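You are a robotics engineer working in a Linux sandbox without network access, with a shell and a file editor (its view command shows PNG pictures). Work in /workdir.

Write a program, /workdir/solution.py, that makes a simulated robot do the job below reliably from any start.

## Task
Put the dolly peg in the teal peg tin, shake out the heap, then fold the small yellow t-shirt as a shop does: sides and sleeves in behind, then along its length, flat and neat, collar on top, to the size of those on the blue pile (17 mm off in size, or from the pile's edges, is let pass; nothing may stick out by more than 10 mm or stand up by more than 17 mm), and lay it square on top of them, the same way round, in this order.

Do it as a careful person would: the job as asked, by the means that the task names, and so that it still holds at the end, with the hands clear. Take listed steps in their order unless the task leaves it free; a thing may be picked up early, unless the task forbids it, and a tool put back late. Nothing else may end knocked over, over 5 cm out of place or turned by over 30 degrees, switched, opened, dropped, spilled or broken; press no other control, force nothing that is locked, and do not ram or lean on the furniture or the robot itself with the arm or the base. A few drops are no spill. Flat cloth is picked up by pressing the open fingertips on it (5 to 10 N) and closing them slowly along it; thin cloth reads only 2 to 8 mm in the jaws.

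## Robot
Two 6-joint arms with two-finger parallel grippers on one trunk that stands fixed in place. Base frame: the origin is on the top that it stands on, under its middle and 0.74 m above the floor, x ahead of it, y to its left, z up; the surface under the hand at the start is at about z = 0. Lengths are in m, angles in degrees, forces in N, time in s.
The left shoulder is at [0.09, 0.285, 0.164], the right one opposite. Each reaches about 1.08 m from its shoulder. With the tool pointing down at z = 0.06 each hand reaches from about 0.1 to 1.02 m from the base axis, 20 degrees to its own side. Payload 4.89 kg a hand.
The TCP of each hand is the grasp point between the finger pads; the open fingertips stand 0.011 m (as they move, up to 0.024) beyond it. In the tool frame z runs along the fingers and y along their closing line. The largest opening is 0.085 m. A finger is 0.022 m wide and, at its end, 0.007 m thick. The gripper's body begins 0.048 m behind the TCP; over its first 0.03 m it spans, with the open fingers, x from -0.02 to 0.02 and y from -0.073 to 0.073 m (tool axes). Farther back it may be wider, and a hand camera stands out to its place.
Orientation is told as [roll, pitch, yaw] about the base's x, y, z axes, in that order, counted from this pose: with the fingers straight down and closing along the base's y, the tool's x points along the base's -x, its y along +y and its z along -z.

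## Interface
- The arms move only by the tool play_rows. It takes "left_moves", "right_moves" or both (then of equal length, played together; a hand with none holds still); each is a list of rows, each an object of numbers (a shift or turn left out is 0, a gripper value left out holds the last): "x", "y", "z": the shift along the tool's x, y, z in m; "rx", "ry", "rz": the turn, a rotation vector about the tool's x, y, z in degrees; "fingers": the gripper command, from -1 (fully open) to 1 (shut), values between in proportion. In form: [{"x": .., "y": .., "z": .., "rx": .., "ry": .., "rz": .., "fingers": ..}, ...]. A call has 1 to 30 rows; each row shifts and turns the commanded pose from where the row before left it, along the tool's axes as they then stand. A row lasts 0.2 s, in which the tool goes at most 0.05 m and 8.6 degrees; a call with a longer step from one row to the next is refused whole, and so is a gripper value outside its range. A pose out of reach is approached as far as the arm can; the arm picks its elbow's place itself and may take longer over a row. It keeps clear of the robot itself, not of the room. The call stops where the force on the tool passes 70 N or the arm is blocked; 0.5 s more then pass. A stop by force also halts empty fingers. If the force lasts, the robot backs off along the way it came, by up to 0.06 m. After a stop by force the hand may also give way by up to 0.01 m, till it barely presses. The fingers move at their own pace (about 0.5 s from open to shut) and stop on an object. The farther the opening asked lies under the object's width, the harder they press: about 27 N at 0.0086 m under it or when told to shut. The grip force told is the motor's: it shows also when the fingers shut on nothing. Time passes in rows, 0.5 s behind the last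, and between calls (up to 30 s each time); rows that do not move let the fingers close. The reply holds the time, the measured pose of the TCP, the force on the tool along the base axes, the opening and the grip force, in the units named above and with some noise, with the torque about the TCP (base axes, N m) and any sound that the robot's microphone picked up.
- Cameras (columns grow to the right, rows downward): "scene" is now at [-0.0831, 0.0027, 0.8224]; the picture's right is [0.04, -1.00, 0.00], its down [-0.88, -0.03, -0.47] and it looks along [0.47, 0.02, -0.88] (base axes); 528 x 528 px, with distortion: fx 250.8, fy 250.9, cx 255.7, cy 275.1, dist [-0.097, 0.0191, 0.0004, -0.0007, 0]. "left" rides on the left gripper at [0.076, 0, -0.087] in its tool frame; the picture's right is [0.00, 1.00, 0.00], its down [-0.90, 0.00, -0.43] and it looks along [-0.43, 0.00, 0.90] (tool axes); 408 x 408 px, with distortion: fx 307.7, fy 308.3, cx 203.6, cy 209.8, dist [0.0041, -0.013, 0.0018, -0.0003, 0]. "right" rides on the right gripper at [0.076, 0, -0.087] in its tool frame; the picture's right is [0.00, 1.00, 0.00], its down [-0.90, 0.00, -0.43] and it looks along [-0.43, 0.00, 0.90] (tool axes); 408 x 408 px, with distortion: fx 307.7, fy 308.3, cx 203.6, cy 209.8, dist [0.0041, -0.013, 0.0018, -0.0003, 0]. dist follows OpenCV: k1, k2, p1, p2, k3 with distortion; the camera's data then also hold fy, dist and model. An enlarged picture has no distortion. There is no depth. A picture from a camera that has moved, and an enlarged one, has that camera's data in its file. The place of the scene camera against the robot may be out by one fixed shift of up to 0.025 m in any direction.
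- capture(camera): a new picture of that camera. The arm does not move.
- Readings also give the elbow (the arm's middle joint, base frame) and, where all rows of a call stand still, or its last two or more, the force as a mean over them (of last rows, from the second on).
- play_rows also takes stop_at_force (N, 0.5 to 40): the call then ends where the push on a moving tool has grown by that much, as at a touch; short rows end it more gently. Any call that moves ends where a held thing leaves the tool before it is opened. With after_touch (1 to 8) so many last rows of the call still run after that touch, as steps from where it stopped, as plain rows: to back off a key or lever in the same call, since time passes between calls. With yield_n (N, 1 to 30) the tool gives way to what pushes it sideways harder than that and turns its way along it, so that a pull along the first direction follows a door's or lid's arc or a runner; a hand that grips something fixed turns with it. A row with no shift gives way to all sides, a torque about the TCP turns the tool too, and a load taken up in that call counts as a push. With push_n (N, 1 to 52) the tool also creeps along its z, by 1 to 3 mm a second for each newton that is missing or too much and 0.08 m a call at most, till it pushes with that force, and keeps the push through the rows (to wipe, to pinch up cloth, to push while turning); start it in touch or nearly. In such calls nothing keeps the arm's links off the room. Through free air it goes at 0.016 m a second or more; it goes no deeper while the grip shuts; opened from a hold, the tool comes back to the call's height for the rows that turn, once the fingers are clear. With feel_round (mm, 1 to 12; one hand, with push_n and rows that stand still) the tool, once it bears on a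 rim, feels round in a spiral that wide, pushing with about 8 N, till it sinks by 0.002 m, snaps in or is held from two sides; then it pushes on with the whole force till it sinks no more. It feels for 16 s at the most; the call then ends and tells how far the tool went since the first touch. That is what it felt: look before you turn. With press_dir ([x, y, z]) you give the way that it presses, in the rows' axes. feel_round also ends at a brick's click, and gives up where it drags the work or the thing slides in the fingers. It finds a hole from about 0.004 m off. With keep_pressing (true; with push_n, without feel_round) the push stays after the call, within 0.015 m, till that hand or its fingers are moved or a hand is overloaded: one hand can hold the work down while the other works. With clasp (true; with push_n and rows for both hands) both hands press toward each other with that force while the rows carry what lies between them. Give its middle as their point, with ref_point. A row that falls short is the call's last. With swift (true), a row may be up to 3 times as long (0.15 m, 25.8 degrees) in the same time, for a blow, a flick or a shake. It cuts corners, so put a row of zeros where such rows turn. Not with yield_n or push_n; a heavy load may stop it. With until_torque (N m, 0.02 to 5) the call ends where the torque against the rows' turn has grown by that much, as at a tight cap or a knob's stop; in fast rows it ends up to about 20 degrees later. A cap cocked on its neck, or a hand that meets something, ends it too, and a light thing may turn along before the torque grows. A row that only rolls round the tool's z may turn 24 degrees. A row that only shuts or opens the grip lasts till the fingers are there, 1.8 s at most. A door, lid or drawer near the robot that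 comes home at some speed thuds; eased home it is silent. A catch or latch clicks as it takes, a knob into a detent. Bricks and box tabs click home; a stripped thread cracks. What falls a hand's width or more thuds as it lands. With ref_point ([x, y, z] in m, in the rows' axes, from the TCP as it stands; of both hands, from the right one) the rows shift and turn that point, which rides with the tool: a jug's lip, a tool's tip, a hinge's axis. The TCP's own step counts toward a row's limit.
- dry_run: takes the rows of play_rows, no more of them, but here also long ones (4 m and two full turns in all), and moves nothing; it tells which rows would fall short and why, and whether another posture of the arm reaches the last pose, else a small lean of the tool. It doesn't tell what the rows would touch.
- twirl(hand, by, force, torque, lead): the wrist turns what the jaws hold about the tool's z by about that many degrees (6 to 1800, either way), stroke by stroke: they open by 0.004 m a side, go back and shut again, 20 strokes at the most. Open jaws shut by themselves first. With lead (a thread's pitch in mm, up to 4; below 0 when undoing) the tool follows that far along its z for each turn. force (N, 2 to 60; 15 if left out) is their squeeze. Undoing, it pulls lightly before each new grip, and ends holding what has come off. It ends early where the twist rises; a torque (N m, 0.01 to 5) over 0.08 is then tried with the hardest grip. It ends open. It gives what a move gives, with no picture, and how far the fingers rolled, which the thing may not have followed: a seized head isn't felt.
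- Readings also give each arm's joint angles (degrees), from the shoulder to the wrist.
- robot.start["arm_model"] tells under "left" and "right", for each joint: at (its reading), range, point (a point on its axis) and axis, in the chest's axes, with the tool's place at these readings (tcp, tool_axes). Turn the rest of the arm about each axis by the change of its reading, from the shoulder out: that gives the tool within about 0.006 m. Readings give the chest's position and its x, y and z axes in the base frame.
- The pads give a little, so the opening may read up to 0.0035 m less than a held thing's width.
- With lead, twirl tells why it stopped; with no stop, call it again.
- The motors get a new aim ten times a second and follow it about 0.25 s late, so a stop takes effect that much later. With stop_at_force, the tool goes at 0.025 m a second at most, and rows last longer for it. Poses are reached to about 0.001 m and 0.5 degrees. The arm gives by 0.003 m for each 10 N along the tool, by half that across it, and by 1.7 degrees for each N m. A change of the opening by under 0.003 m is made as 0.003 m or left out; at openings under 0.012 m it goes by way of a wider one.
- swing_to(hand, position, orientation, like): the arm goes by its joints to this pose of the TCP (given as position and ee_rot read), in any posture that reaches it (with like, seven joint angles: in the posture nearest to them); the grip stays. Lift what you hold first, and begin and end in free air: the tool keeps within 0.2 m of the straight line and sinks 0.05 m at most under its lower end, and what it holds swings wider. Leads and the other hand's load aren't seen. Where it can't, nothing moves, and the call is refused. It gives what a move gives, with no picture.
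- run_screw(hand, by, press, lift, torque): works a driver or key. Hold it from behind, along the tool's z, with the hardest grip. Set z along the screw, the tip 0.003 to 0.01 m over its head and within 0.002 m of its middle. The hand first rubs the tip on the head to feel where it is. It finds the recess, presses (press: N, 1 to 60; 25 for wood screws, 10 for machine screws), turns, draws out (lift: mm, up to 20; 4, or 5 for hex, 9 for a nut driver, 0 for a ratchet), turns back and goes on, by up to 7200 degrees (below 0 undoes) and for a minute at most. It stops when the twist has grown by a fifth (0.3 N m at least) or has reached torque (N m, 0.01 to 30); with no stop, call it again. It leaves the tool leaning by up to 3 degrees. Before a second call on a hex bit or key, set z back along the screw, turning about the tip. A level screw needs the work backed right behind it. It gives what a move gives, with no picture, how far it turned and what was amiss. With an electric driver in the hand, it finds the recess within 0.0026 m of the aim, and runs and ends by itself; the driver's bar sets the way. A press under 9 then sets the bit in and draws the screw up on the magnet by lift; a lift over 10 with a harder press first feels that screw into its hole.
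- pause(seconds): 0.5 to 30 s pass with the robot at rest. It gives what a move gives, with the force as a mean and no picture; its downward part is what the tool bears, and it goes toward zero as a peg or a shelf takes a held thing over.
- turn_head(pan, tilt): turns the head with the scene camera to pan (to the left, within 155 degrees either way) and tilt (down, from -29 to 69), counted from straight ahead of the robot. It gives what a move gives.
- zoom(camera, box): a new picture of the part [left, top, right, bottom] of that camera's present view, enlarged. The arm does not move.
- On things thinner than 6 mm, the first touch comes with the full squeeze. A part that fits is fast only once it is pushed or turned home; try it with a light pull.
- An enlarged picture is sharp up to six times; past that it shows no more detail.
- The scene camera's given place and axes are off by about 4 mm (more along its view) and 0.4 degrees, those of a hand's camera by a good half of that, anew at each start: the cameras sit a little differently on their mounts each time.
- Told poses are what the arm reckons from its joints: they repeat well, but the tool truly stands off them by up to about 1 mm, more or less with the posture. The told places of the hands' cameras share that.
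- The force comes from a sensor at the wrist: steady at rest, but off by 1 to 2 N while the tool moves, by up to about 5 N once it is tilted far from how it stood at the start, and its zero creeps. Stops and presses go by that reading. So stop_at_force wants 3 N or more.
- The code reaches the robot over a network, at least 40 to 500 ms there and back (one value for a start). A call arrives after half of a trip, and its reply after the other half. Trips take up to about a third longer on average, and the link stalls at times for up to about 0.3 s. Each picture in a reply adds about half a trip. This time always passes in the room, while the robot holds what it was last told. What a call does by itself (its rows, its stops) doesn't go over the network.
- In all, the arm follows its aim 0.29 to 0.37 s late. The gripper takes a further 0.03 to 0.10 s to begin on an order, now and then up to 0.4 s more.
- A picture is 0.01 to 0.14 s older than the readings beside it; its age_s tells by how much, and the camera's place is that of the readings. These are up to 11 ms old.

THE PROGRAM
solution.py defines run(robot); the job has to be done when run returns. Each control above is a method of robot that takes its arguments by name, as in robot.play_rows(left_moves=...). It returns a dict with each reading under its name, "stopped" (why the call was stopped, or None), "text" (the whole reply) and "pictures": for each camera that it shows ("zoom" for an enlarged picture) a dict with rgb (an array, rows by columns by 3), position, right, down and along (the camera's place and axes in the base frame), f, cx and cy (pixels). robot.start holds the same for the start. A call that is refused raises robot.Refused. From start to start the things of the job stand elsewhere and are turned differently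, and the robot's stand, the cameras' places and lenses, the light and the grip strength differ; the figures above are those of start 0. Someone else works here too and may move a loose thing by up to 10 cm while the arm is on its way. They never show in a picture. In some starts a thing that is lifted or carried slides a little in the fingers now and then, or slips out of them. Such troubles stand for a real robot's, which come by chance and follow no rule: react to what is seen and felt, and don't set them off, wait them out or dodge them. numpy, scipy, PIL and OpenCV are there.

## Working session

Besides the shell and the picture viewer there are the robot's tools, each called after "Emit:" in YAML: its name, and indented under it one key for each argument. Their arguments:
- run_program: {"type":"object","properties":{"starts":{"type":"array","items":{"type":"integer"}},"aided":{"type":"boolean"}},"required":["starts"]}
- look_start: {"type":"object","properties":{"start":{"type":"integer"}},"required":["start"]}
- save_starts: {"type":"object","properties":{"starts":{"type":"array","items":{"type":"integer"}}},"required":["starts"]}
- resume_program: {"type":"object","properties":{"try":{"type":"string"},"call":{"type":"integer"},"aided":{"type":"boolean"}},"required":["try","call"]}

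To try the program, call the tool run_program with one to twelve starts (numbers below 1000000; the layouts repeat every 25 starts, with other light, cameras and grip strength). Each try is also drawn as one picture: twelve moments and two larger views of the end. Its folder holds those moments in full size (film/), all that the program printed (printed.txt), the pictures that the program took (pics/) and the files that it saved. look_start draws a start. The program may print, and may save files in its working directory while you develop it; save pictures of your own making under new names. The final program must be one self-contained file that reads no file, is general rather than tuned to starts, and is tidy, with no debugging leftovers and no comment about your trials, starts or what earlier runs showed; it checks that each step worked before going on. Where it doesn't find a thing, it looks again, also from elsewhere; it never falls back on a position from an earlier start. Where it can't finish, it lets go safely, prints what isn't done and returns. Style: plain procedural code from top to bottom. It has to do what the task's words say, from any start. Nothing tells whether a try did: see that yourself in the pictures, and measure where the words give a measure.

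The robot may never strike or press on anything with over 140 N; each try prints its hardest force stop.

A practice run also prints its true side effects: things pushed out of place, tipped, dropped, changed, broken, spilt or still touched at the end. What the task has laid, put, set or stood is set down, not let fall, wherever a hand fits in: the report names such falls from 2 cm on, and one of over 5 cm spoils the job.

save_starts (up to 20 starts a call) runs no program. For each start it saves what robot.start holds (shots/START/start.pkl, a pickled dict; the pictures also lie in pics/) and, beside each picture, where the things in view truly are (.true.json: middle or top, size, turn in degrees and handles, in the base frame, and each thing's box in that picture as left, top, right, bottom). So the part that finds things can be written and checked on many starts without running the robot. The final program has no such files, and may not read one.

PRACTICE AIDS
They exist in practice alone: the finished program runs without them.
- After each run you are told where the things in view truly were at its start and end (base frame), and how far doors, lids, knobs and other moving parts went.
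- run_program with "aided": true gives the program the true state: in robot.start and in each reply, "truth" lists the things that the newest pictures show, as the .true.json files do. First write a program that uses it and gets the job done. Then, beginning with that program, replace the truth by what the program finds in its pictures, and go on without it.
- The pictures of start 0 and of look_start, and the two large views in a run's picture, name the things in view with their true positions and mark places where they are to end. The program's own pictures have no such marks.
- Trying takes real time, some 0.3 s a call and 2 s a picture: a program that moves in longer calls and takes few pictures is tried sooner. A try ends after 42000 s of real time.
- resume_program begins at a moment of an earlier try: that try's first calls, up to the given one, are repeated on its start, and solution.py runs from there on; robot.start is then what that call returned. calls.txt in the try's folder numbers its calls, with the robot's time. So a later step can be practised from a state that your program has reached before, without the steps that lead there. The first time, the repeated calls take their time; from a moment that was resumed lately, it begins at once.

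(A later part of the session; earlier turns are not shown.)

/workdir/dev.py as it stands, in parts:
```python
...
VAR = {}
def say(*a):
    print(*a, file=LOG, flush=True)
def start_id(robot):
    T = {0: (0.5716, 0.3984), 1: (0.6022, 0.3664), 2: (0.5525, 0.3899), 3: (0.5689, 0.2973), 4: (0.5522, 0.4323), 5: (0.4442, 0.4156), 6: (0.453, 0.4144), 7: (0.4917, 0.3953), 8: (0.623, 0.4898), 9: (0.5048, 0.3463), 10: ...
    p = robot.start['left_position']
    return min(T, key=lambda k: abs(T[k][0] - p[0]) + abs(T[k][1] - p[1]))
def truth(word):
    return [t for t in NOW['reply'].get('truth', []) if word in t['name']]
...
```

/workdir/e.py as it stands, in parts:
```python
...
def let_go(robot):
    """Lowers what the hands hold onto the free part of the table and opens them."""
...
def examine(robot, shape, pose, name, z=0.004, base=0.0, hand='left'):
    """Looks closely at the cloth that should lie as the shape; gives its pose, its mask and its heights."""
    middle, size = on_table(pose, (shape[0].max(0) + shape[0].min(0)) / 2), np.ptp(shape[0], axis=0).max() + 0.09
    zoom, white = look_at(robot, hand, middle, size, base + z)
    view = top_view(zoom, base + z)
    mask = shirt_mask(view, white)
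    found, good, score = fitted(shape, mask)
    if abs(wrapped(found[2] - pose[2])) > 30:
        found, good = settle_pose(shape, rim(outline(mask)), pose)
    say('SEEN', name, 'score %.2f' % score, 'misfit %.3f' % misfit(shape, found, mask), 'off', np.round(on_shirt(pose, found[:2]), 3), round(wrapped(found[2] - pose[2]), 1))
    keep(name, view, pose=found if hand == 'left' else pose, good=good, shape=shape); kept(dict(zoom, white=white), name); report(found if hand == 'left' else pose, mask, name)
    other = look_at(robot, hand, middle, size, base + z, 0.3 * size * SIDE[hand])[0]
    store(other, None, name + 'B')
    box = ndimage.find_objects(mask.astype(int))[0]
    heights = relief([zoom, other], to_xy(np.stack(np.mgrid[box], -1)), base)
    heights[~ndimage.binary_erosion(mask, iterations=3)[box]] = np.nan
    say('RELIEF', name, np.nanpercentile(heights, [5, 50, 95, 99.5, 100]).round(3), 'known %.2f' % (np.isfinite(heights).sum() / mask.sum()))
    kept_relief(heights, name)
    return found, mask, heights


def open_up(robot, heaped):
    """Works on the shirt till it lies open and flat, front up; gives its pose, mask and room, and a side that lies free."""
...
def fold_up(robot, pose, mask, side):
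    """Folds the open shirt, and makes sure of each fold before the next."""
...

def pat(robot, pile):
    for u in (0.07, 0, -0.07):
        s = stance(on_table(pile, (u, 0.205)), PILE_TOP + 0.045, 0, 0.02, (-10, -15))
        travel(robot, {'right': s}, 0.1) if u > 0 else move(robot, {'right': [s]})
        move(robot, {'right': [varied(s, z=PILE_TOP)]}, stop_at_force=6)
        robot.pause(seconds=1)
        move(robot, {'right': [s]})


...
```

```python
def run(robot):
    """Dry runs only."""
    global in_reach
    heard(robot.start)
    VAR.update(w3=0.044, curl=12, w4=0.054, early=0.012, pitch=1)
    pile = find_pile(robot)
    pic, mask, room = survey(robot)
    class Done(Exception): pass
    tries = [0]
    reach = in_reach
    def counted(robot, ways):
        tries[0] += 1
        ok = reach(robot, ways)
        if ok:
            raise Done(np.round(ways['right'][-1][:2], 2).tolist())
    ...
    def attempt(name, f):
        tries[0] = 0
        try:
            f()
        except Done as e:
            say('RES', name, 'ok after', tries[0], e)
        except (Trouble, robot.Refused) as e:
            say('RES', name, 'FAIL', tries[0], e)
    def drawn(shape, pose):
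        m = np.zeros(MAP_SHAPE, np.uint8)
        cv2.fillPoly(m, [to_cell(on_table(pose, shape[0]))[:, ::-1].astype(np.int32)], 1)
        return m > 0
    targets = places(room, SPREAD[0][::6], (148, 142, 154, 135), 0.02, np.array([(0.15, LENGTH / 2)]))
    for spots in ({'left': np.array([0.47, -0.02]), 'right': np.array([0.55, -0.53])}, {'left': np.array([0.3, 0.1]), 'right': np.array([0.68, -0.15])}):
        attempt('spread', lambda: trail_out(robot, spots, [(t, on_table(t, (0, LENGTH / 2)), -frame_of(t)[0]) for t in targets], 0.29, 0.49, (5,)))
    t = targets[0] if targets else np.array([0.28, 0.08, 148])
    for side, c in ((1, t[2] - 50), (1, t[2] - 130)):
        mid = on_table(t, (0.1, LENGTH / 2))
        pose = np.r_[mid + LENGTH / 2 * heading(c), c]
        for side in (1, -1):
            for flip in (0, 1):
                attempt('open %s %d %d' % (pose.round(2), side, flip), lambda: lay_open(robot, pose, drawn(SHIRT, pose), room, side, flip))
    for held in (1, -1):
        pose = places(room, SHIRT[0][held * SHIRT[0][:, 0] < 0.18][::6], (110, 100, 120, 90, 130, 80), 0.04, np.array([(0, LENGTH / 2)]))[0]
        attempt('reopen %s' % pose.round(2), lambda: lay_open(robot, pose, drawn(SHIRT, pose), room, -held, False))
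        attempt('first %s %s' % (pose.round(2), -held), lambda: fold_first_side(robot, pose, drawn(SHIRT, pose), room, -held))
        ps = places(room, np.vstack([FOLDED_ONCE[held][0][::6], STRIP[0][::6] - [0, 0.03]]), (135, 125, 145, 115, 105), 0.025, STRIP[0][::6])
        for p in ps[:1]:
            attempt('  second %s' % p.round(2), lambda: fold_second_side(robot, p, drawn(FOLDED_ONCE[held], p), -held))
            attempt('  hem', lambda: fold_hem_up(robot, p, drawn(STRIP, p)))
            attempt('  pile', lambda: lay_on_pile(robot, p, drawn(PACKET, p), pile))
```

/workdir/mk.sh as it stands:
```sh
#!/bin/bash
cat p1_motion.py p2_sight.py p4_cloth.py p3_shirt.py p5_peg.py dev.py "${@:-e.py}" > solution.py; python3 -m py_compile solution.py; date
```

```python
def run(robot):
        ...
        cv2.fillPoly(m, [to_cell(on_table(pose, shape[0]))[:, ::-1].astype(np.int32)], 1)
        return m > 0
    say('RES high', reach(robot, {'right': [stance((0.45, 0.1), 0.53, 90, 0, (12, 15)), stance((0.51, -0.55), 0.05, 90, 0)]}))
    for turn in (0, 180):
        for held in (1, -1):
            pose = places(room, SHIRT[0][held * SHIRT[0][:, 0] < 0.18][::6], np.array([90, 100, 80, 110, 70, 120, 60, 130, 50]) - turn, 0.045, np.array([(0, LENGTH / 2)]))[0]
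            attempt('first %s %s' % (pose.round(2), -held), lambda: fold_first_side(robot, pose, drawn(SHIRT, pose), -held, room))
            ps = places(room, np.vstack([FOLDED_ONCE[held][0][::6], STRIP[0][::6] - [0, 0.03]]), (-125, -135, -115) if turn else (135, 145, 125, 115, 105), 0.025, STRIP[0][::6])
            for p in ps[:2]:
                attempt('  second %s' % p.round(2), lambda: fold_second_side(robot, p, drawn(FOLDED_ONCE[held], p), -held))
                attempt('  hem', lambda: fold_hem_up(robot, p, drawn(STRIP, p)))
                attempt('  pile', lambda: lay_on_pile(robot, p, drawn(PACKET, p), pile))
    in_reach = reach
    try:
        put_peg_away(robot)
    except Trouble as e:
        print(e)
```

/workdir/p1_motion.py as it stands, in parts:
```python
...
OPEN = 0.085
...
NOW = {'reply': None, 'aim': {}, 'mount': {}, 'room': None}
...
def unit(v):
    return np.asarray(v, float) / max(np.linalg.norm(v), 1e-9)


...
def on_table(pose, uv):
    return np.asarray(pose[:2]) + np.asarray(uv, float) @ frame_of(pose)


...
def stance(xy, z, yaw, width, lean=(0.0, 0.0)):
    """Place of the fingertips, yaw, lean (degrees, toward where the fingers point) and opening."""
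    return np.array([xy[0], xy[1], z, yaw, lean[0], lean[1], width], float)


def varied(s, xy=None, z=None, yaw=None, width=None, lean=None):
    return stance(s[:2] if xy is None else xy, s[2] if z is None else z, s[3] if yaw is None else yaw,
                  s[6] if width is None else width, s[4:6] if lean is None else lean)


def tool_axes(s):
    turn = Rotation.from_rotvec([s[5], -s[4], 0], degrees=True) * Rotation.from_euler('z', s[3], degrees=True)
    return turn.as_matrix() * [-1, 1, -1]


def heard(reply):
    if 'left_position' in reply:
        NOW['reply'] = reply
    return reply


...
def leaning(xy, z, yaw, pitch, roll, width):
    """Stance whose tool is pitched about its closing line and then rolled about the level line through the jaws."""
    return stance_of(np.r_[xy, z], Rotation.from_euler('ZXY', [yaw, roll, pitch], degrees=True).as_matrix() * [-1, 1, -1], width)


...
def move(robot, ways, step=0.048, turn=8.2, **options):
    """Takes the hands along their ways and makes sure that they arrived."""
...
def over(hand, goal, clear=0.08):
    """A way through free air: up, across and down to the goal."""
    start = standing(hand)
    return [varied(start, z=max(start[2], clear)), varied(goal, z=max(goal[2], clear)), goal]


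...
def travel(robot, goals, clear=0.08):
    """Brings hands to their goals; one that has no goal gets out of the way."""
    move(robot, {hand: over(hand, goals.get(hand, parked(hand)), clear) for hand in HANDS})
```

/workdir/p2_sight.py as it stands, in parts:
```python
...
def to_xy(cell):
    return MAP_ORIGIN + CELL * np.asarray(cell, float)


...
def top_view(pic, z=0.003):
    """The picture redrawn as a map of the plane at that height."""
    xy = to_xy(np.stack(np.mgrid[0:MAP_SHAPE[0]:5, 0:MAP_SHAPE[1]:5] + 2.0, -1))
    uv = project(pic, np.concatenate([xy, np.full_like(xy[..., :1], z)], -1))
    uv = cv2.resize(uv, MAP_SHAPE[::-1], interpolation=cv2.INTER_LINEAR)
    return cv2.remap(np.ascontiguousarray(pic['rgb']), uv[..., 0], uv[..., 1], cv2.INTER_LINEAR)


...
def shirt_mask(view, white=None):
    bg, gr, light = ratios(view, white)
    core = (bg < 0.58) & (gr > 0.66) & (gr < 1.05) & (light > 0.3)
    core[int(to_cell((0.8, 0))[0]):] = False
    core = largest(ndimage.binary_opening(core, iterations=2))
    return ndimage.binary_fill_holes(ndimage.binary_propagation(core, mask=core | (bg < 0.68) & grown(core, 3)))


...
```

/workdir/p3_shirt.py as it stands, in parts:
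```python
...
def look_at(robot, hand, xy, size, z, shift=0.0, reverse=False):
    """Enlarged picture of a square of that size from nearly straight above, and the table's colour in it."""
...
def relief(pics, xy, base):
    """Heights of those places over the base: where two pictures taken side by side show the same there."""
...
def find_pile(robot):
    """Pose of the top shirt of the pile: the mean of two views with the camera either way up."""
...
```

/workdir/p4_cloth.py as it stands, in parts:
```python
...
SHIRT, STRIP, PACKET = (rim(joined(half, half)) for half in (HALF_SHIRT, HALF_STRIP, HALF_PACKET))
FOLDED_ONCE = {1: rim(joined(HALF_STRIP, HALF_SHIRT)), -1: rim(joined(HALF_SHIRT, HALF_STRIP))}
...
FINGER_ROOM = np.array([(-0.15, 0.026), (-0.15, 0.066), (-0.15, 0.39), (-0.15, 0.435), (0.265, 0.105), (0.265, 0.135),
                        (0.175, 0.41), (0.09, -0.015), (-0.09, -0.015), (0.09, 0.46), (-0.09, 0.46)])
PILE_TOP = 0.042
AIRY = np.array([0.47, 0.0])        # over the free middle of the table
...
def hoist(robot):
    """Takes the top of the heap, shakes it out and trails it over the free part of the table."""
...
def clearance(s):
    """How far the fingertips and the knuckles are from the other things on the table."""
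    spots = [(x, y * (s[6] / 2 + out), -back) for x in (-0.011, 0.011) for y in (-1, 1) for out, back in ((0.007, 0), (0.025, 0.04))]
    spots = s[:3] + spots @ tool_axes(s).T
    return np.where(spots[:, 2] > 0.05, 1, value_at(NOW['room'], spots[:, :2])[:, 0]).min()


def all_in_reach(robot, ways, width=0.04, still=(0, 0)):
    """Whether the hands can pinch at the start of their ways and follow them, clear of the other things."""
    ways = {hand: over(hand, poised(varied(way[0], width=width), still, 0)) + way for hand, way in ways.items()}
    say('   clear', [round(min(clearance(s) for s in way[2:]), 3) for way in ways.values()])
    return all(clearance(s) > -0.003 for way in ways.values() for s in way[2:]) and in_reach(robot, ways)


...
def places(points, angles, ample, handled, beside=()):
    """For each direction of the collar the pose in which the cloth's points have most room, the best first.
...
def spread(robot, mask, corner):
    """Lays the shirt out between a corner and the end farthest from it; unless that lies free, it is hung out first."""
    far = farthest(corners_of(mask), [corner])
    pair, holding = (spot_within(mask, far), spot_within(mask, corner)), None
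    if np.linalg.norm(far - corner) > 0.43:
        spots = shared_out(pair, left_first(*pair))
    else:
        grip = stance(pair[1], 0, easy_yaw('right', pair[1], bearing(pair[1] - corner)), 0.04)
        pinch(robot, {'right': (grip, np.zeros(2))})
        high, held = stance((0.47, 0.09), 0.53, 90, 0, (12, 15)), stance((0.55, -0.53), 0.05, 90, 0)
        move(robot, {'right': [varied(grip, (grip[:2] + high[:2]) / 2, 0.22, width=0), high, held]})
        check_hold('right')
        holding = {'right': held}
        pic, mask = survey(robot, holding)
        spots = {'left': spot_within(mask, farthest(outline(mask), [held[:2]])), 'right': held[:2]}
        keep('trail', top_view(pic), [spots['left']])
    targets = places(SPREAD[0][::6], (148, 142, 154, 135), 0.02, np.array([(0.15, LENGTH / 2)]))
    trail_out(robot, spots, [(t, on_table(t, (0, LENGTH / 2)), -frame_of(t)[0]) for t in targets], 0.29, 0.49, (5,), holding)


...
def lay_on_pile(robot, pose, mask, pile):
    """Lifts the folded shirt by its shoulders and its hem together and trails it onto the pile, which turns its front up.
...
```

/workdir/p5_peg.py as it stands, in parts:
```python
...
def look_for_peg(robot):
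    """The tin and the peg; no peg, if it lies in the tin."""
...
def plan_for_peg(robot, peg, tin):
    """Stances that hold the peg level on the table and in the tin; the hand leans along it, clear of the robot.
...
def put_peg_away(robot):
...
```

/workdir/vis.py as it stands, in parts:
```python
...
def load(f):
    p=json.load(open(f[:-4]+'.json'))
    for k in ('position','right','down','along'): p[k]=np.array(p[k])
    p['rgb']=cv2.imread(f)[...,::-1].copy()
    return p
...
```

View /workdir/tmp/a.png

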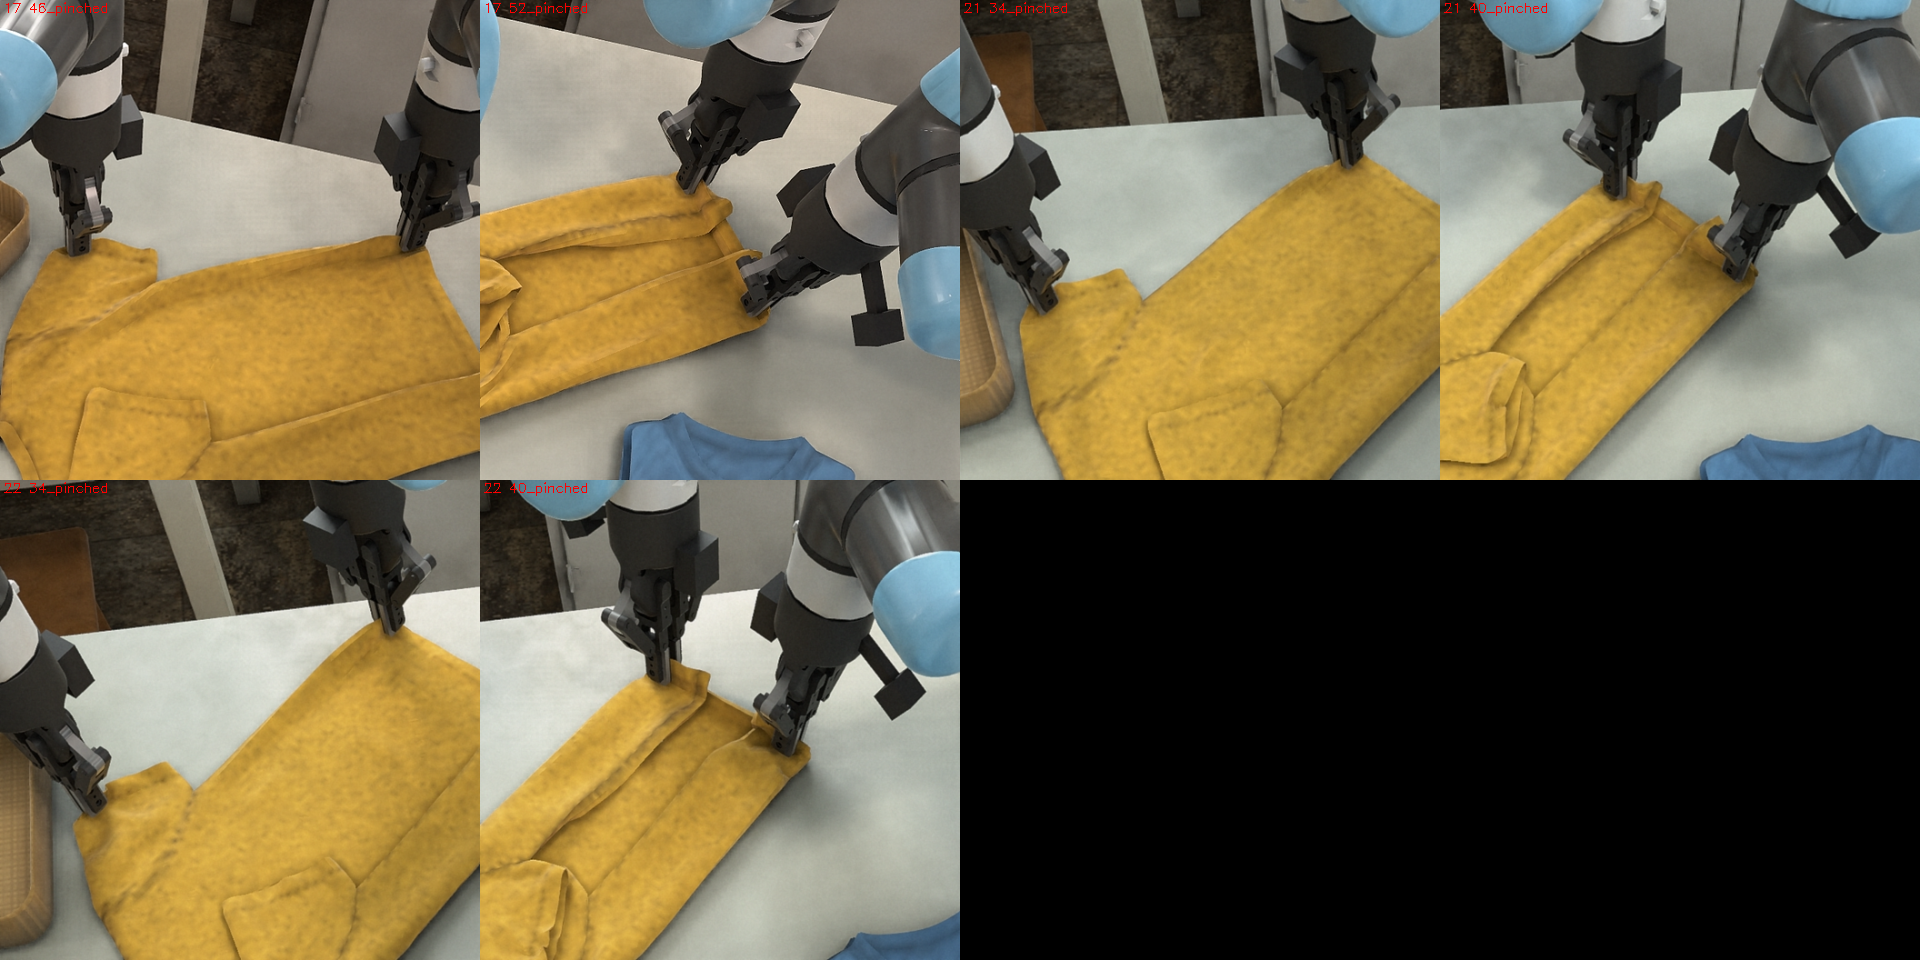

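```bash
cd /workdir && for k in 16 20; do grep -A14 -m1 '^RELIEF end' runs/027_start$k/log.txt | grep 't=' | cut -c1-150; done; cat > tmp/rl.py <<'E'
import sys,os,glob,pickle; sys.path.insert(0,'/workdir'); os.chdir('/workdir')
import numpy as np, cv2, solution as S
from scipy import ndimage
for f in sorted(glob.glob('runs/027_start*/d*_end*B.pkl')+glob.glob('runs/027_start*/d*_packetB.pkl'),key=lambda f:f.split('_')[-1]):
    name=f.split('_')[-1][:-5]; a=glob.glob(os.path.dirname(f)+f'/d*_{name}.pkl')[0]
    A,B=pickle.load(open(a,'rb')),pickle.load(open(f,'rb')); base=0.042*('end' in name)
    mask=S.shirt_mask(S.top_view(A['pic'],base+0.014),A['pic']['white'])
    box=ndimage.find_objects(mask.astype(int))[0]
    h=S.relief([A['pic'],B['pic']],S.to_xy(np.stack(np.mgrid[box],-1)),base)
    top=[t for t in A['truth'] if 'yellow' in t['name']][0]['top_z']-base
    o=[]
    for e in (3,6,9):
        g=np.where(ndimage.binary_erosion(mask,iterations=e)[box],h,np.nan)
        med=np.nanmedian(g); g=ndimage.median_filter(np.where(np.isfinite(g),g,med),7)
        o.append('%.3f'%g.max())
    print(f.split('/')[1][-2:],name,'true %.3f'%top,'med %.3f'%med,*o)
E
python3 tmp/rl.py
```

```text
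  t=327.2 l [0.4199, 0.481, 0.2731] [0, 0, 0] w=0.0851 F=[-0.4, 0.8, 0.5] r [0.1355, -0.2553, 0.1082] [-15, 10, -1] w=0.0203 F=[0.3, -0.9, 1.1] 
  t=329.6 r [0.1344, -0.2545, 0.0785] [-15, 10, -1] w=0.0203 F=[0.2, -1.1, 4.6] stopped in row 1 (right hand): the force on the tool changed by as muc
  t=332.5 r [0.1334, -0.2554, 0.1078] [-15, 10, -1] w=0.0203 F=[0.5, -1.0, 0.4] 
  t=333.8 r [0.134, -0.184, 0.1082] [-16, 10, -1] w=0.0203 F=[0.3, -1.4, 1.0] 
  t=336.3 r [0.1348, -0.1837, 0.0754] [-15, 10, -1] w=0.0203 F=[-0.2, -1.4, 4.0] stopped in row 1 (right hand): the force on the tool changed by as mu
  t=339.1 r [0.1327, -0.1851, 0.1087] [-15, 10, -1] w=0.0203 F=[0.2, -1.0, 0.6] 
  t=340.4 r [0.1339, -0.1145, 0.1083] [-15, 10, -1] w=0.0203 F=[0.3, -1.4, 0.6] 
  t=343.1 r [0.1336, -0.1148, 0.0755] [-15, 10, -1] w=0.0203 F=[-0.1, -0.9, 3.9] stopped in row 1 (right hand): the force on the tool changed by as mu
  t=345.9 r [0.1336, -0.1149, 0.1079] [-15, 10, -1] w=0.0203 F=[0.2, -1.2, 0.5] 
  t=348.5 l [0.4202, 0.4801, 0.273] [0, 0, 0] w=0.0851 F=[0.1, -0.1, -0.1] r [0.2702, -0.189, 0.3159] [0, 15, 0] w=0.0848 F=[0.7, -1.7, 0.1] 
  t=281.8 l [0.4196, 0.48, 0.2733] [0, 0, 0] w=0.0852 F=[-0.9, -0.6, -0.3] r [0.1406, -0.2624, 0.1087] [-16, 10, -2] w=0.0196 F=[-0.7, 0.4, 0.6] 
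  t=284.1 r [0.1407, -0.2615, 0.0784] [-16, 10, -1] w=0.0196 F=[-0.3, 0.0, 3.5] stopped in row 1 (right hand): the force on the tool changed by as muc
  t=286.7 r [0.1399, -0.2615, 0.1076] [-15, 10, -1] w=0.0196 F=[-0.3, 0.5, 0.3] 
  t=287.8 r [0.1391, -0.191, 0.1087] [-15, 10, -1] w=0.0196 F=[-0.2, 0.3, -0.1] 
  t=290.3 r [0.1396, -0.1905, 0.0739] [-15, 10, -1] w=0.0196 F=[-1.0, 0.4, 3.4] stopped in row 1 (right hand): the force on the tool changed by as muc
  t=292.9 r [0.1389, -0.1912, 0.1084] [-15, 10, -1] w=0.0196 F=[-0.3, 0.6, -0.3] 
  t=294.0 r [0.1386, -0.1204, 0.1088] [-16, 10, -1] w=0.0196 F=[-0.2, -0.2, 0.1] 
  t=296.4 r [0.1396, -0.1201, 0.0782] [-15, 10, -1] w=0.0196 F=[-0.7, 0.8, 2.7] stopped in row 1 (right hand): the force on the tool changed by as muc
  t=298.9 r [0.1387, -0.1226, 0.1085] [-15, 10, -1] w=0.0196 F=[0.1, 1.3, 0.1] 
  t=301.2 l [0.4205, 0.48, 0.2726] [0, 0, 0] w=0.0852 F=[-0.6, -0.9, 0.3] r [0.2762, -0.1954, 0.315] [0, 15, 0] w=0.0852 F=[0.1, 0.3, 0.5] 
20 end true 0.049 med 0.027 0.048 0.044 0.044
16 end true 0.043 med 0.027 0.041 0.041 0.041
22 end true 0.039 med 0.028 0.043 0.043 0.043
21 end true 0.046 med 0.023 0.062 0.061 0.039
13 end true 0.043 med 0.023 0.052 0.040 0.040
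19 end true 0.037 med 0.032 0.042 0.042 0.042
15 end true 0.045 med 0.026 0.044 0.044 0.044
18 end true 0.044 med 0.020 0.033 0.033 0.033
17 end true 0.037 med 0.023 0.044 0.044 0.033
23 end true 0.042 med 0.029 0.046 0.046 0.044
20 endpat true 0.040 med 0.024 0.048 0.048 0.035
16 endpat true 0.040 med 0.025 0.040 0.040 0.040
20 packet true 0.038 med 0.027 0.040 0.040 0.040
16 packet true 0.042 med 0.031 0.045 0.045 0.045
22 packet true 0.037 med 0.022 0.037 0.037 0.037
21 packet true 0.036 med 0.024 0.034 0.034 0.034
13 packet true 0.037 med 0.024 0.038 0.038 0.038
19 packet true 0.037 med 0.030 0.041 0.041 0.041
15 packet true 0.037 med 0.025 0.037 0.037 0.037
18 packet true 0.039 med 0.020 0.036 0.036 0.036
17 packet true 0.038 med 0.027 0.042 0.042 0.042
23 packet true 0.036 med 0.028 0.039 0.039 0.039
```

```bash
cd /workdir && python3 - <<'E'
def sub(f,a,b,n=1):
    s=open(f).read(); assert s.count(a)>=1,(f,a); assert n==0 or s.count(a)==n,(f,a,s.count(a)); open(f,'w').write(s.replace(a,b))
sub('p4_cloth.py',"(0.025, 0.04))]","(0.028, 0.04))]")
sub('p4_cloth.py',"clearance(s) > -0.003","clearance(s) > 0")
open('p4_cloth.py','a').write('''

def pat(robot, spots):
    """Presses the cloth on the pile down at those places; the hand leans away from the robot."""
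    for yaw, pitch in ((45, 20), (30, 28), (60, 28), (45, 36), (15, 36)):
        downs = [leaning(spot, PILE_TOP + 0.009 + 0.0002 * pitch, yaw, pitch, 0, 0.026) for spot in spots]
        if in_reach(robot, {'right': over('right', downs[0], 0.1) + downs}):
            break
    else:
        return
    say('pat', yaw, pitch)
    travel(robot, {'right': varied(downs[0], z=0.1)})
    for down in downs:
        up = varied(down, z=0.1)
        move(robot, {'right': [up, up, down] + [down] * 3 + [up]}, step=0.03, turn=8)


def bulges(xy, heights):
    """Places where the cloth stands well over the rest of it, the highest first."""
    rise, spots = heights - np.nanmedian(heights), []
    while np.nanmax(rise) > 0.007 and len(spots) < 6:
        spots.append(xy.reshape(-1, 2)[np.nanargmax(rise)])
        rise = np.where(np.linalg.norm(xy - spots[-1], axis=2) < 0.04, 0, rise)
    return spots
''')
s=open('e.py').read()
s=s.replace('''    middle, size = on_table(pose, (shape[0].max(0) + shape[0].min(0)) / 2), np.ptp(shape[0], axis=0).max() + 0.09
''','''    points = on_table(pose, shape[0])
    middle, size = (points.max(0) + points.min(0)) / 2, np.ptp(points, axis=0).max() + 0.09
''')
s=s.replace('''    other = look_at(''','''    if shape is not PACKET:
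        return found, mask, None
    other = look_at(''')
s=s.replace('''    heights = relief([zoom, other], to_xy(np.stack(np.mgrid[box], -1)), base)
    heights[~ndimage.binary_erosion(mask, iterations=3)[box]] = np.nan
''','''    xy = to_xy(np.stack(np.mgrid[box], -1))
    heights = relief([zoom, other], xy, base)
    heights[~ndimage.binary_erosion(mask, iterations=9)[box]] = np.nan
''')
s=s.replace("    return found, mask, heights\n","    return found, mask, bulges(xy, heights)\n")
a=s.index('def pat(')
s=s[:a]+'''def smooth(robot, pile, z):
    way = [leaning(on_table(pile, (0, v)), PILE_TOP + h, pile[2], 30, 0, OPEN) for v, h in ((0.2, 0.06), (0.19, z), (0.19, z), (0.0, z), (-0.03, 0.06))]
    for s in way:
        s[:3] += 0.012 * tool_axes(s)[:, 2]
    travel(robot, {'right': way[0]})
    move(robot, {'right': way[1:]}, step=0.02)


def run(robot):
    heard(robot.start)
    k = start_id(robot); say('key', k, time.time())
    VAR.update(more=(0.016, 0.026)[k // 2 % 2], early=(0.012, 0.022)[k // 4 % 2 if k < 8 else k % 2], cap=330)
    say(VAR)
    try:
        put_peg_away(robot)
        heaped = True
        while True:
            try:
                lie = open_up(robot, heaped)
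                heaped = False
                pose = fold_up(robot, *lie)
                pile = find_pile(robot)
                say('== pile', pile.round(4), truth('blue'))
                pose, mask, heights = examine(robot, PACKET, pose, 'packet', 0.014)
                heaped = True
                lay_on_pile(robot, pose, mask, pile)
                break
            except Trouble as e:
                say('FAILED', e); print('FAILED', str(e)[:100])
                let_go(robot)
        spots = examine(robot, PACKET, pile, 'end', 0.014, PILE_TOP, 'right')[2]
        for step in ('ABC', 'BBC', 'CBA')[k % 3]:
            if step == 'A':
                pat(robot, on_table(pile, [(-0.065, 0.205), (0, 0.205), (0.065, 0.205), (0.068, 0.045), (-0.068, 0.045)]))
            elif step == 'B' and spots:
                pat(robot, spots)
            elif step == 'C':
                smooth(robot, pile, (0.02, 0.025)[k % 2])
            spots = examine(robot, PACKET, pile, 'end' + step.lower(), 0.014, PILE_TOP, 'right')[2]
        say('== done')
        if k % 4 == 1 and NOW['reply']['time_s'] < 380:
            hoist(robot)
            say('== pile', find_pile(robot).round(4), truth('blue'))
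        travel(robot, {})
    except (Trouble, robot.Refused, SystemExit) as e:
        say('FAILED', e); print('FAILED', str(e)[:100])
    except Exception:
        say(traceback.format_exc()); print('CRASH')
    say(time.time())
'''
open('e.py','w').write(s)
s=open('ghost.py').read()
s=s.replace("VAR.update(w3=0.044, curl=12, w4=0.054, early=0.012, pitch=1)","VAR.update(more=0.026, early=0.022)").replace("pic, mask, room = survey","pic, mask = survey").replace("places(room, ","places(").replace("pose), room, ","pose), ")
s=s.replace("np.vstack([FOLDED_ONCE[held][0][::6], STRIP[0][::6] - [0, 0.03]]), (135, 125, 145, 115, 105), 0.025, STRIP[0][::6])","FOLDED_ONCE[held][0][::6], (135, 125, 145, 115, 155, 105), 0.025, STRIP[0][::6], FINGER_ROOM * [-held, 1])")
s=s.replace("for p in ps[:1]:","for p in ps[:2]:")
s+='''    attempt('pat', lambda: pat(robot, on_table(pile, [(-0.075, 0.215), (0, 0.215), (0.075, 0.215), (0.075, 0.03), (-0.075, 0.03)])))
    spot = on_table(pile, (0, 0.115))
    attempt('hoist', lambda: in_reach(robot, {'right': over('right', stance(spot, 0.05, 0, 0), 0.14) + [stance(spot + 0.04 * unit(AIRY - spot), 0.4, 0, 0), stance((0.53, -0.3), 0.47, 0, 0), stance((0.52, 0.14), 0.012, 0, 0)]}))
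    in_reach = reach
    tin, _ = look_for_peg(robot)
    k = start_id(robot)
    for x in (-0.035, -0.016, 0.0):
        for y in (-0.065, -0.08, -0.1, -0.125):
            yaw = (-40, -20, 0, 12)[k % 4]
            try:
                grip, rest, offset = plan_for_peg(robot, (np.array([x, y, 0.008]), yaw), tin)
                say('PEG', x, y, yaw, 'offset', offset, 'lean', grip[4:6].round(), rest is None and in_reach(robot, {'right': [grip, varied(grip, grip[:2] + [0.04, -0.015], 0.07), varied(grip, grip[:2] + [0.04, -0.015])]}))
            except Trouble:
                say('PEG', x, y, yaw, 'FAIL')
'''
open('ghost.py','w').write(s)
E
./mk.sh e.py; python3 tmp/t.py 0 1 2| grep -v ARMS; tail -5 log.txt | cut -c1-200; ./mk.sh ghost.py
```

```text
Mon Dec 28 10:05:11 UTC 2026
CRASH
0 116.39999999999999 0
CRASH
1 108.39999999999999 0
CRASH
2 108.8 0
    after('fold_first_side',lambda r,a:scene(S.on_table(r,S.FOLDED_ONCE[-a[3]][0])))
                                                                         ~^^^
IndexError: tuple index out of range

1798452317.182965
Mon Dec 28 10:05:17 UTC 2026
```

```bash
cd /workdir && sed -i 's/-a\[3\]/-a[2]/' tmp/t.py && ./mk.sh e.py; python3 tmp/t.py 0 1 2| grep -v ARMS; tail -5 log.txt | cut -c1-200; ./mk.sh ghost.py
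```

```text
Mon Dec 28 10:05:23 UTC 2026
0 226.60000000000002 1
FAILED the shirt is nowhere to be seen
1 210.80000000000004 1
2 219.0 1
   TRUTH {'centre': [0.155, 0.191, 0.033], 'corners': [[0.068, 0.264, 0.027], [0.136, 0.102, 0.007], [0.248, 0.13, 0.01], [0.171, 0.301, 0.008]], 'top_z': 0.111, 'own_corners': [[0.223, 0.191, 0.001],
RELIEF enda [nan nan nan nan nan] known 0.00
== done
  t=219.0 l [0.42, 0.48, 0.273] [0, 0, 0] w=0.0850 F=[0, 0, 0] r [0.42, -0.48, 0.273] [0, 0, 0] w=0.0850 F=[0, 0, 0]  
1798452333.1471534
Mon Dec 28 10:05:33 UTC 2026
numpy/lib/_nanfunctions_impl.py:1406: RuntimeWarning: All-NaN slice encountered
  return _nanquantile_unchecked(
/workdir/solution.py:782: RuntimeWarning: All-NaN slice encountered
  rise, spots = heights - np.nanmedian(heights), []
/workdir/solution.py:783: RuntimeWarning: All-NaN slice encountered
  while np.nanmax(rise) > 0.007 and len(spots) < 6:
```

Emit:
run_program:
  starts: [14,17,22,21,18,20,16,3,7,9,11,24]
  aided: true

```text
start 14: the program ran to its end; ended at 76 s after 344 calls; force stops 0; side effects: none; picture: runs/028_start14/film.png
truly, at the start (base frame, m): dolly peg middle [0.025, -0.089, 0.008], turned -4.0 degrees; tin top [0.012, -0.235, 0.004], turned -85.0 degrees; small yellow t-shirt middle [0.165, 0.209, 0.033], its own corners (two of the hem, then the upper outer ends) [[0.097, 0.209, 0.001], [0.156, 0.211, 0.001], [0.199, 0.11, 0.001], [0.11, 0.287, 0.001]], the middle of its top edge [0.254, 0.203, 0.008], 19% lying open; ironing basket middle [0.51, 0.394, 0.023], turned 0.0 degrees
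truly, at the end (base frame, m): dolly peg middle [0.025, -0.089, 0.008], turned -4.0 degrees; tin top [0.012, -0.235, 0.004], turned -85.0 degrees; small yellow t-shirt middle [0.165, 0.209, 0.033], its own corners (two of the hem, then the upper outer ends) [[0.097, 0.209, 0.001], [0.156, 0.211, 0.001], [0.199, 0.11, 0.001], [0.11, 0.287, 0.001]], the middle of its top edge [0.254, 0.203, 0.008], 19% lying open; folded blue t-shirt middle [0.221, -0.18, 0.031], turned -82.0 degrees; folded blue t-shirt middle [0.232, -0.17, 0.01], turned -85.0 degrees; ironing basket middle [0.51, 0.394, 0.023], turned 0.0 degrees; teal peg tin middle [0.012, -0.235, 0.02], turned -85.0 degrees

start 17: the program ran to its end; ended at 76 s after 344 calls; force stops 0; side effects: none; picture: runs/028_start17/film.png
truly, at the start (base frame, m): dolly peg middle [0.023, -0.085, 0.008], turned -23.0 degrees; tin top [0.015, -0.209, 0.004], turned -90.0 degrees; small yellow t-shirt middle [0.155, 0.191, 0.033], its own corners (two of the hem, then the upper outer ends) [[0.223, 0.191, 0.001], [0.164, 0.189, 0.001], [0.121, 0.29, 0.001], [0.21, 0.113, 0.001]], the middle of its top edge [0.066, 0.197, 0.008], 19% lying open; ironing basket middle [0.48, 0.371, 0.023], turned -14.0 degrees
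truly, at the end (base frame, m): dolly peg middle [0.023, -0.085, 0.008], turned -23.0 degrees; tin top [0.015, -0.209, 0.004], turned -90.0 degrees; small yellow t-shirt middle [0.155, 0.191, 0.033], its own corners (two of the hem, then the upper outer ends) [[0.223, 0.191, 0.001], [0.164, 0.189, 0.001], [0.121, 0.29, 0.001], [0.21, 0.113, 0.001]], the middle of its top edge [0.066, 0.197, 0.008], 19% lying open; folded blue t-shirt middle [0.211, -0.198, 0.031], turned -86.0 degrees; ironing basket middle [0.48, 0.371, 0.023], turned -14.0 degrees; folded blue t-shirt middle [0.223, -0.192, 0.01], turned -89.0 degrees; teal peg tin middle [0.015, -0.209, 0.02], turned -90.0 degrees

start 22: the program ran to its end; ended at 124 s after 383 calls; force stops 0; side effects: none; picture: runs/028_start22/film.png
truly, at the start (base frame, m): dolly peg middle [0.005, -0.084, 0.008], turned -13.0 degrees; tin top [0.016, -0.212, 0.004], turned -78.0 degrees; small yellow t-shirt middle [0.165, 0.209, 0.033], its own corners (two of the hem, then the upper outer ends) [[0.097, 0.209, 0.001], [0.156, 0.211, 0.001], [0.199, 0.11, 0.001], [0.11, 0.287, 0.001]], the middle of its top edge [0.254, 0.203, 0.008], 19% lying open; ironing basket middle [0.521, 0.396, 0.023], turned 0.0 degrees
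truly, at the end (base frame, m): dolly peg middle [0.005, -0.084, 0.008], turned -13.0 degrees; tin top [0.016, -0.212, 0.004], turned -78.0 degrees; small yellow t-shirt middle [0.165, 0.209, 0.033], its own corners (two of the hem, then the upper outer ends) [[0.097, 0.209, 0.001], [0.156, 0.211, 0.001], [0.199, 0.11, 0.001], [0.11, 0.287, 0.001]], the middle of its top edge [0.254, 0.203, 0.008], 19% lying open; folded blue t-shirt middle [0.226, -0.244, 0.031], turned -82.0 degrees; ironing basket middle [0.521, 0.396, 0.023], turned 0.0 degrees; folded blue t-shirt middle [0.237, -0.233, 0.01], turned -84.0 degrees; teal peg tin middle [0.016, -0.212, 0.02], turned -78.0 degrees

start 21: the program ran to its end; ended at 94 s after 384 calls; force stops 0; side effects: none; picture: runs/028_start21/film.png
truly, at the start (base frame, m): dolly peg middle [0.014, -0.107, 0.008], turned 0.0 degrees; tin top [0.008, -0.238, 0.004], turned -99.0 degrees; small yellow t-shirt middle [0.165, 0.209, 0.033], its own corners (two of the hem, then the upper outer ends) [[0.097, 0.209, 0.001], [0.156, 0.211, 0.001], [0.199, 0.11, 0.001], [0.11, 0.287, 0.001]], the middle of its top edge [0.254, 0.203, 0.008], 19% lying open; ironing basket middle [0.505, 0.38, 0.023], turned 15.0 degrees; folded blue t-shirt middle [0.216, -0.201, 0.031], turned -90.0 degrees; folded blue t-shirt middle [0.226, -0.198, 0.01], turned -93.0 degrees
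truly, at the end (base frame, m): dolly peg middle [0.014, -0.107, 0.008], turned 0.0 degrees; tin top [0.008, -0.238, 0.004], turned -99.0 degrees; small yellow t-shirt middle [0.165, 0.209, 0.033], its own corners (two of the hem, then the upper outer ends) [[0.097, 0.209, 0.001], [0.156, 0.211, 0.001], [0.199, 0.11, 0.001], [0.11, 0.287, 0.001]], the middle of its top edge [0.254, 0.203, 0.008], 19% lying open; folded blue t-shirt middle [0.216, -0.201, 0.031], turned -90.0 degrees; folded blue t-shirt middle [0.226, -0.198, 0.01], turned -93.0 degrees; ironing basket middle [0.505, 0.38, 0.023], turned 15.0 degrees; teal peg tin middle [0.008, -0.238, 0.02], turned -99.0 degrees

start 18: the program ran to its end; ended at 166 s after 359 calls; force stops 0; side effects: none; picture: runs/028_start18/film.png
truly, at the start (base frame, m): dolly peg middle [0.008, -0.1, 0.008], turned -5.0 degrees; tin top [0.015, -0.228, 0.004], turned -87.0 degrees; small yellow t-shirt middle [0.155, 0.191, 0.033], its own corners (two of the hem, then the upper outer ends) [[0.223, 0.191, 0.001], [0.164, 0.189, 0.001], [0.121, 0.29, 0.001], [0.21, 0.113, 0.001]], the middle of its top edge [0.066, 0.197, 0.008], 19% lying open; ironing basket middle [0.486, 0.405, 0.023], turned 8.0 degrees
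truly, at the end (base frame, m): dolly peg middle [0.008, -0.1, 0.008], turned -5.0 degrees; tin top [0.015, -0.228, 0.004], turned -87.0 degrees; small yellow t-shirt middle [0.155, 0.191, 0.033], its own corners (two of the hem, then the upper outer ends) [[0.223, 0.191, 0.001], [0.164, 0.189, 0.001], [0.121, 0.29, 0.001], [0.21, 0.113, 0.001]], the middle of its top edge [0.066, 0.197, 0.008], 19% lying open; ironing basket middle [0.486, 0.405, 0.023], turned 8.0 degrees; folded blue t-shirt middle [0.224, -0.247, 0.031], turned -86.0 degrees; folded blue t-shirt middle [0.236, -0.24, 0.01], turned -88.0 degrees; teal peg tin middle [0.015, -0.228, 0.02], turned -87.0 degrees

start 20: the program ran to its end; ended at 61 s after 398 calls; force stops 0; side effects: none; picture: runs/028_start20/film.png
truly, at the start (base frame, m): dolly peg middle [0.038, -0.11, 0.008], turned -4.0 degrees; tin top [0.014, -0.246, 0.004], turned -92.0 degrees; small yellow t-shirt middle [0.165, 0.209, 0.033], its own corners (two of the hem, then the upper outer ends) [[0.097, 0.209, 0.001], [0.156, 0.211, 0.001], [0.199, 0.11, 0.001], [0.11, 0.287, 0.001]], the middle of its top edge [0.254, 0.203, 0.008], 19% lying open; ironing basket middle [0.482, 0.402, 0.023], turned 12.0 degrees; folded blue t-shirt middle [0.225, -0.197, 0.031], turned -89.0 degrees; folded blue t-shirt middle [0.235, -0.193, 0.01], turned -91.0 degrees
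truly, at the end (base frame, m): dolly peg middle [0.038, -0.11, 0.008], turned -4.0 degrees; tin top [0.014, -0.246, 0.004], turned -92.0 degrees; small yellow t-shirt middle [0.165, 0.209, 0.033], its own corners (two of the hem, then the upper outer ends) [[0.097, 0.209, 0.001], [0.156, 0.211, 0.001], [0.199, 0.11, 0.001], [0.11, 0.287, 0.001]], the middle of its top edge [0.254, 0.203, 0.008], 19% lying open; folded blue t-shirt middle [0.225, -0.197, 0.031], turned -89.0 degrees; ironing basket middle [0.482, 0.402, 0.023], turned 12.0 degrees; folded blue t-shirt middle [0.235, -0.193, 0.01], turned -91.0 degrees; teal peg tin middle [0.014, -0.246, 0.02], turned -92.0 degrees

start 16: the program ran to its end; ended at 93 s after 255 calls; force stops 0; side effects: none; picture: runs/028_start16/film.png
truly, at the start (base frame, m): dolly peg middle [0.008, -0.106, 0.008], turned -11.0 degrees; tin top [0.011, -0.215, 0.004], turned -85.0 degrees; small yellow t-shirt middle [0.165, 0.209, 0.033], its own corners (two of the hem, then the upper outer ends) [[0.097, 0.209, 0.001], [0.156, 0.211, 0.001], [0.199, 0.11, 0.001], [0.11, 0.287, 0.001]], the middle of its top edge [0.254, 0.203, 0.008], 19% lying open; ironing basket middle [0.435, 0.413, 0.023], turned -2.0 degrees
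truly, at the end (base frame, m): dolly peg middle [0.008, -0.106, 0.008], turned -11.0 degrees; tin top [0.011, -0.215, 0.004], turned -85.0 degrees; small yellow t-shirt middle [0.165, 0.209, 0.033], its own corners (two of the hem, then the upper outer ends) [[0.097, 0.209, 0.001], [0.156, 0.211, 0.001], [0.199, 0.11, 0.001], [0.11, 0.287, 0.001]], the middle of its top edge [0.254, 0.203, 0.008], 19% lying open; ironing basket middle [0.435, 0.413, 0.023], turned -2.0 degrees; folded blue t-shirt middle [0.22, -0.189, 0.031], turned -89.0 degrees; folded blue t-shirt middle [0.23, -0.185, 0.01], turned -92.0 degrees; teal peg tin middle [0.011, -0.215, 0.02], turned -85.0 degrees

start 3: the program ran to its end; ended at 65 s after 280 calls; force stops 0; side effects: none; picture: runs/028_start3/film.png
truly, at the start (base frame, m): dolly peg middle [0.027, -0.102, 0.008], turned 1.0 degrees; tin top [0.022, -0.228, 0.004], turned -83.0 degrees; small yellow t-shirt middle [0.155, 0.191, 0.033], its own corners (two of the hem, then the upper outer ends) [[0.223, 0.191, 0.001], [0.164, 0.189, 0.001], [0.121, 0.29, 0.001], [0.21, 0.113, 0.001]], the middle of its top edge [0.066, 0.197, 0.008], 19% lying open; ironing basket middle [0.466, 0.421, 0.023], turned 1.0 degrees
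truly, at the end (base frame, m): dolly peg middle [0.027, -0.102, 0.008], turned 1.0 degrees; tin top [0.022, -0.228, 0.004], turned -83.0 degrees; small yellow t-shirt middle [0.155, 0.191, 0.033], its own corners (two of the hem, then the upper outer ends) [[0.223, 0.191, 0.001], [0.164, 0.189, 0.001], [0.121, 0.29, 0.001], [0.21, 0.113, 0.001]], the middle of its top edge [0.066, 0.197, 0.008], 19% lying open; ironing basket middle [0.466, 0.421, 0.023], turned 1.0 degrees; folded blue t-shirt middle [0.222, -0.214, 0.031], turned -92.0 degrees; folded blue t-shirt middle [0.232, -0.212, 0.01], turned -94.0 degrees; teal peg tin middle [0.022, -0.228, 0.02], turned -83.0 degrees

start 7: the program ran to its end; ended at 86 s after 282 calls; force stops 0; side effects: none; picture: runs/028_start7/film.png
truly, at the start (base frame, m): dolly peg middle [0.014, -0.091, 0.008], turned -9.0 degrees; tin top [0.021, -0.218, 0.004], turned -89.0 degrees; small yellow t-shirt middle [0.155, 0.191, 0.033], its own corners (two of the hem, then the upper outer ends) [[0.223, 0.191, 0.001], [0.164, 0.189, 0.001], [0.121, 0.29, 0.001], [0.21, 0.113, 0.001]], the middle of its top edge [0.066, 0.197, 0.008], 19% lying open; ironing basket middle [0.51, 0.43, 0.023], turned -4.0 degrees; folded blue t-shirt middle [0.222, -0.212, 0.031], turned -86.0 degrees; folded blue t-shirt middle [0.234, -0.205, 0.01], turned -88.0 degrees
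truly, at the end (base frame, m): dolly peg middle [0.014, -0.091, 0.008], turned -9.0 degrees; tin top [0.021, -0.218, 0.004], turned -89.0 degrees; small yellow t-shirt middle [0.155, 0.191, 0.033], its own corners (two of the hem, then the upper outer ends) [[0.223, 0.191, 0.001], [0.164, 0.189, 0.001], [0.121, 0.29, 0.001], [0.21, 0.113, 0.001]], the middle of its top edge [0.066, 0.197, 0.008], 19% lying open; folded blue t-shirt middle [0.222, -0.212, 0.031], turned -86.0 degrees; ironing basket middle [0.51, 0.43, 0.023], turned -4.0 degrees; folded blue t-shirt middle [0.234, -0.205, 0.01], turned -88.0 degrees; teal peg tin middle [0.021, -0.218, 0.02], turned -89.0 degrees

start 9: the program ran to its end; ended at 103 s after 372 calls; force stops 0; side effects: none; picture: runs/028_start9/film.png
truly, at the start (base frame, m): dolly peg middle [0.018, -0.101, 0.008], turned -33.0 degrees; tin top [0.006, -0.23, 0.004], turned -81.0 degrees; small yellow t-shirt middle [0.165, 0.209, 0.033], its own corners (two of the hem, then the upper outer ends) [[0.097, 0.209, 0.001], [0.156, 0.211, 0.001], [0.199, 0.11, 0.001], [0.11, 0.287, 0.001]], the middle of its top edge [0.254, 0.203, 0.008], 19% lying open; ironing basket middle [0.475, 0.408, 0.023], turned -9.0 degrees; folded blue t-shirt middle [0.222, -0.18, 0.031], turned -86.0 degrees; folded blue t-shirt middle [0.234, -0.174, 0.01], turned -89.0 degrees
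truly, at the end (base frame, m): dolly peg middle [0.018, -0.101, 0.008], turned -33.0 degrees; tin top [0.006, -0.23, 0.004], turned -81.0 degrees; small yellow t-shirt middle [0.165, 0.209, 0.033], its own corners (two of the hem, then the upper outer ends) [[0.097, 0.209, 0.001], [0.156, 0.211, 0.001], [0.199, 0.11, 0.001], [0.11, 0.287, 0.001]], the middle of its top edge [0.254, 0.203, 0.008], 19% lying open; folded blue t-shirt middle [0.222, -0.18, 0.031], turned -86.0 degrees; ironing basket middle [0.475, 0.408, 0.023], turned -9.0 degrees; folded blue t-shirt middle [0.234, -0.174, 0.01], turned -89.0 degrees; teal peg tin middle [0.006, -0.23, 0.02], turned -81.0 degrees

start 11: the program ran to its end; ended at 53 s after 272 calls; force stops 0; side effects: none; picture: runs/028_start11/film.png
truly, at the start (base frame, m): dolly peg middle [0.028, -0.091, 0.008], turned -29.0 degrees; tin top [0.032, -0.237, 0.004], turned -86.0 degrees; small yellow t-shirt middle [0.155, 0.191, 0.033], its own corners (two of the hem, then the upper outer ends) [[0.223, 0.191, 0.001], [0.164, 0.189, 0.001], [0.121, 0.29, 0.001], [0.21, 0.113, 0.001]], the middle of its top edge [0.066, 0.197, 0.008], 19% lying open; ironing basket middle [0.522, 0.419, 0.023], turned -8.0 degrees; folded blue t-shirt middle [0.223, -0.207, 0.031], turned -80.0 degrees; folded blue t-shirt middle [0.234, -0.195, 0.01], turned -83.0 degrees
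truly, at the end (base frame, m): dolly peg middle [0.028, -0.091, 0.008], turned -29.0 degrees; tin top [0.032, -0.237, 0.004], turned -86.0 degrees; small yellow t-shirt middle [0.155, 0.191, 0.033], its own corners (two of the hem, then the upper outer ends) [[0.223, 0.191, 0.001], [0.164, 0.189, 0.001], [0.121, 0.29, 0.001], [0.21, 0.113, 0.001]], the middle of its top edge [0.066, 0.197, 0.008], 19% lying open; folded blue t-shirt middle [0.223, -0.207, 0.031], turned -80.0 degrees; ironing basket middle [0.522, 0.419, 0.023], turned -8.0 degrees; folded blue t-shirt middle [0.234, -0.195, 0.01], turned -83.0 degrees; teal peg tin middle [0.032, -0.237, 0.02], turned -86.0 degrees

start 24: the program ran to its end; ended at 59 s after 449 calls; force stops 0; side effects: none; picture: runs/028_start24/film.png
truly, at the start (base frame, m): dolly peg middle [0.013, -0.09, 0.008], turned -20.0 degrees; tin top [0.007, -0.255, 0.004], turned -79.0 degrees; small yellow t-shirt middle [0.165, 0.209, 0.033], its own corners (two of the hem, then the upper outer ends) [[0.097, 0.209, 0.001], [0.156, 0.211, 0.001], [0.199, 0.11, 0.001], [0.11, 0.287, 0.001]], the middle of its top edge [0.254, 0.203, 0.008], 19% lying open; ironing basket middle [0.429, 0.415, 0.023], turned -7.0 degrees
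truly, at the end (base frame, m): dolly peg middle [0.013, -0.09, 0.008], turned -20.0 degrees; tin top [0.007, -0.255, 0.004], turned -79.0 degrees; small yellow t-shirt middle [0.165, 0.209, 0.033], its own corners (two of the hem, then the upper outer ends) [[0.097, 0.209, 0.001], [0.156, 0.211, 0.001], [0.199, 0.11, 0.001], [0.11, 0.287, 0.001]], the middle of its top edge [0.254, 0.203, 0.008], 19% lying open; ironing basket middle [0.429, 0.415, 0.023], turned -7.0 degrees; folded blue t-shirt middle [0.225, -0.205, 0.031], turned -92.0 degrees; folded blue t-shirt middle [0.235, -0.204, 0.01], turned -95.0 degrees; teal peg tin middle [0.007, -0.255, 0.02], turned -79.0 degrees
```

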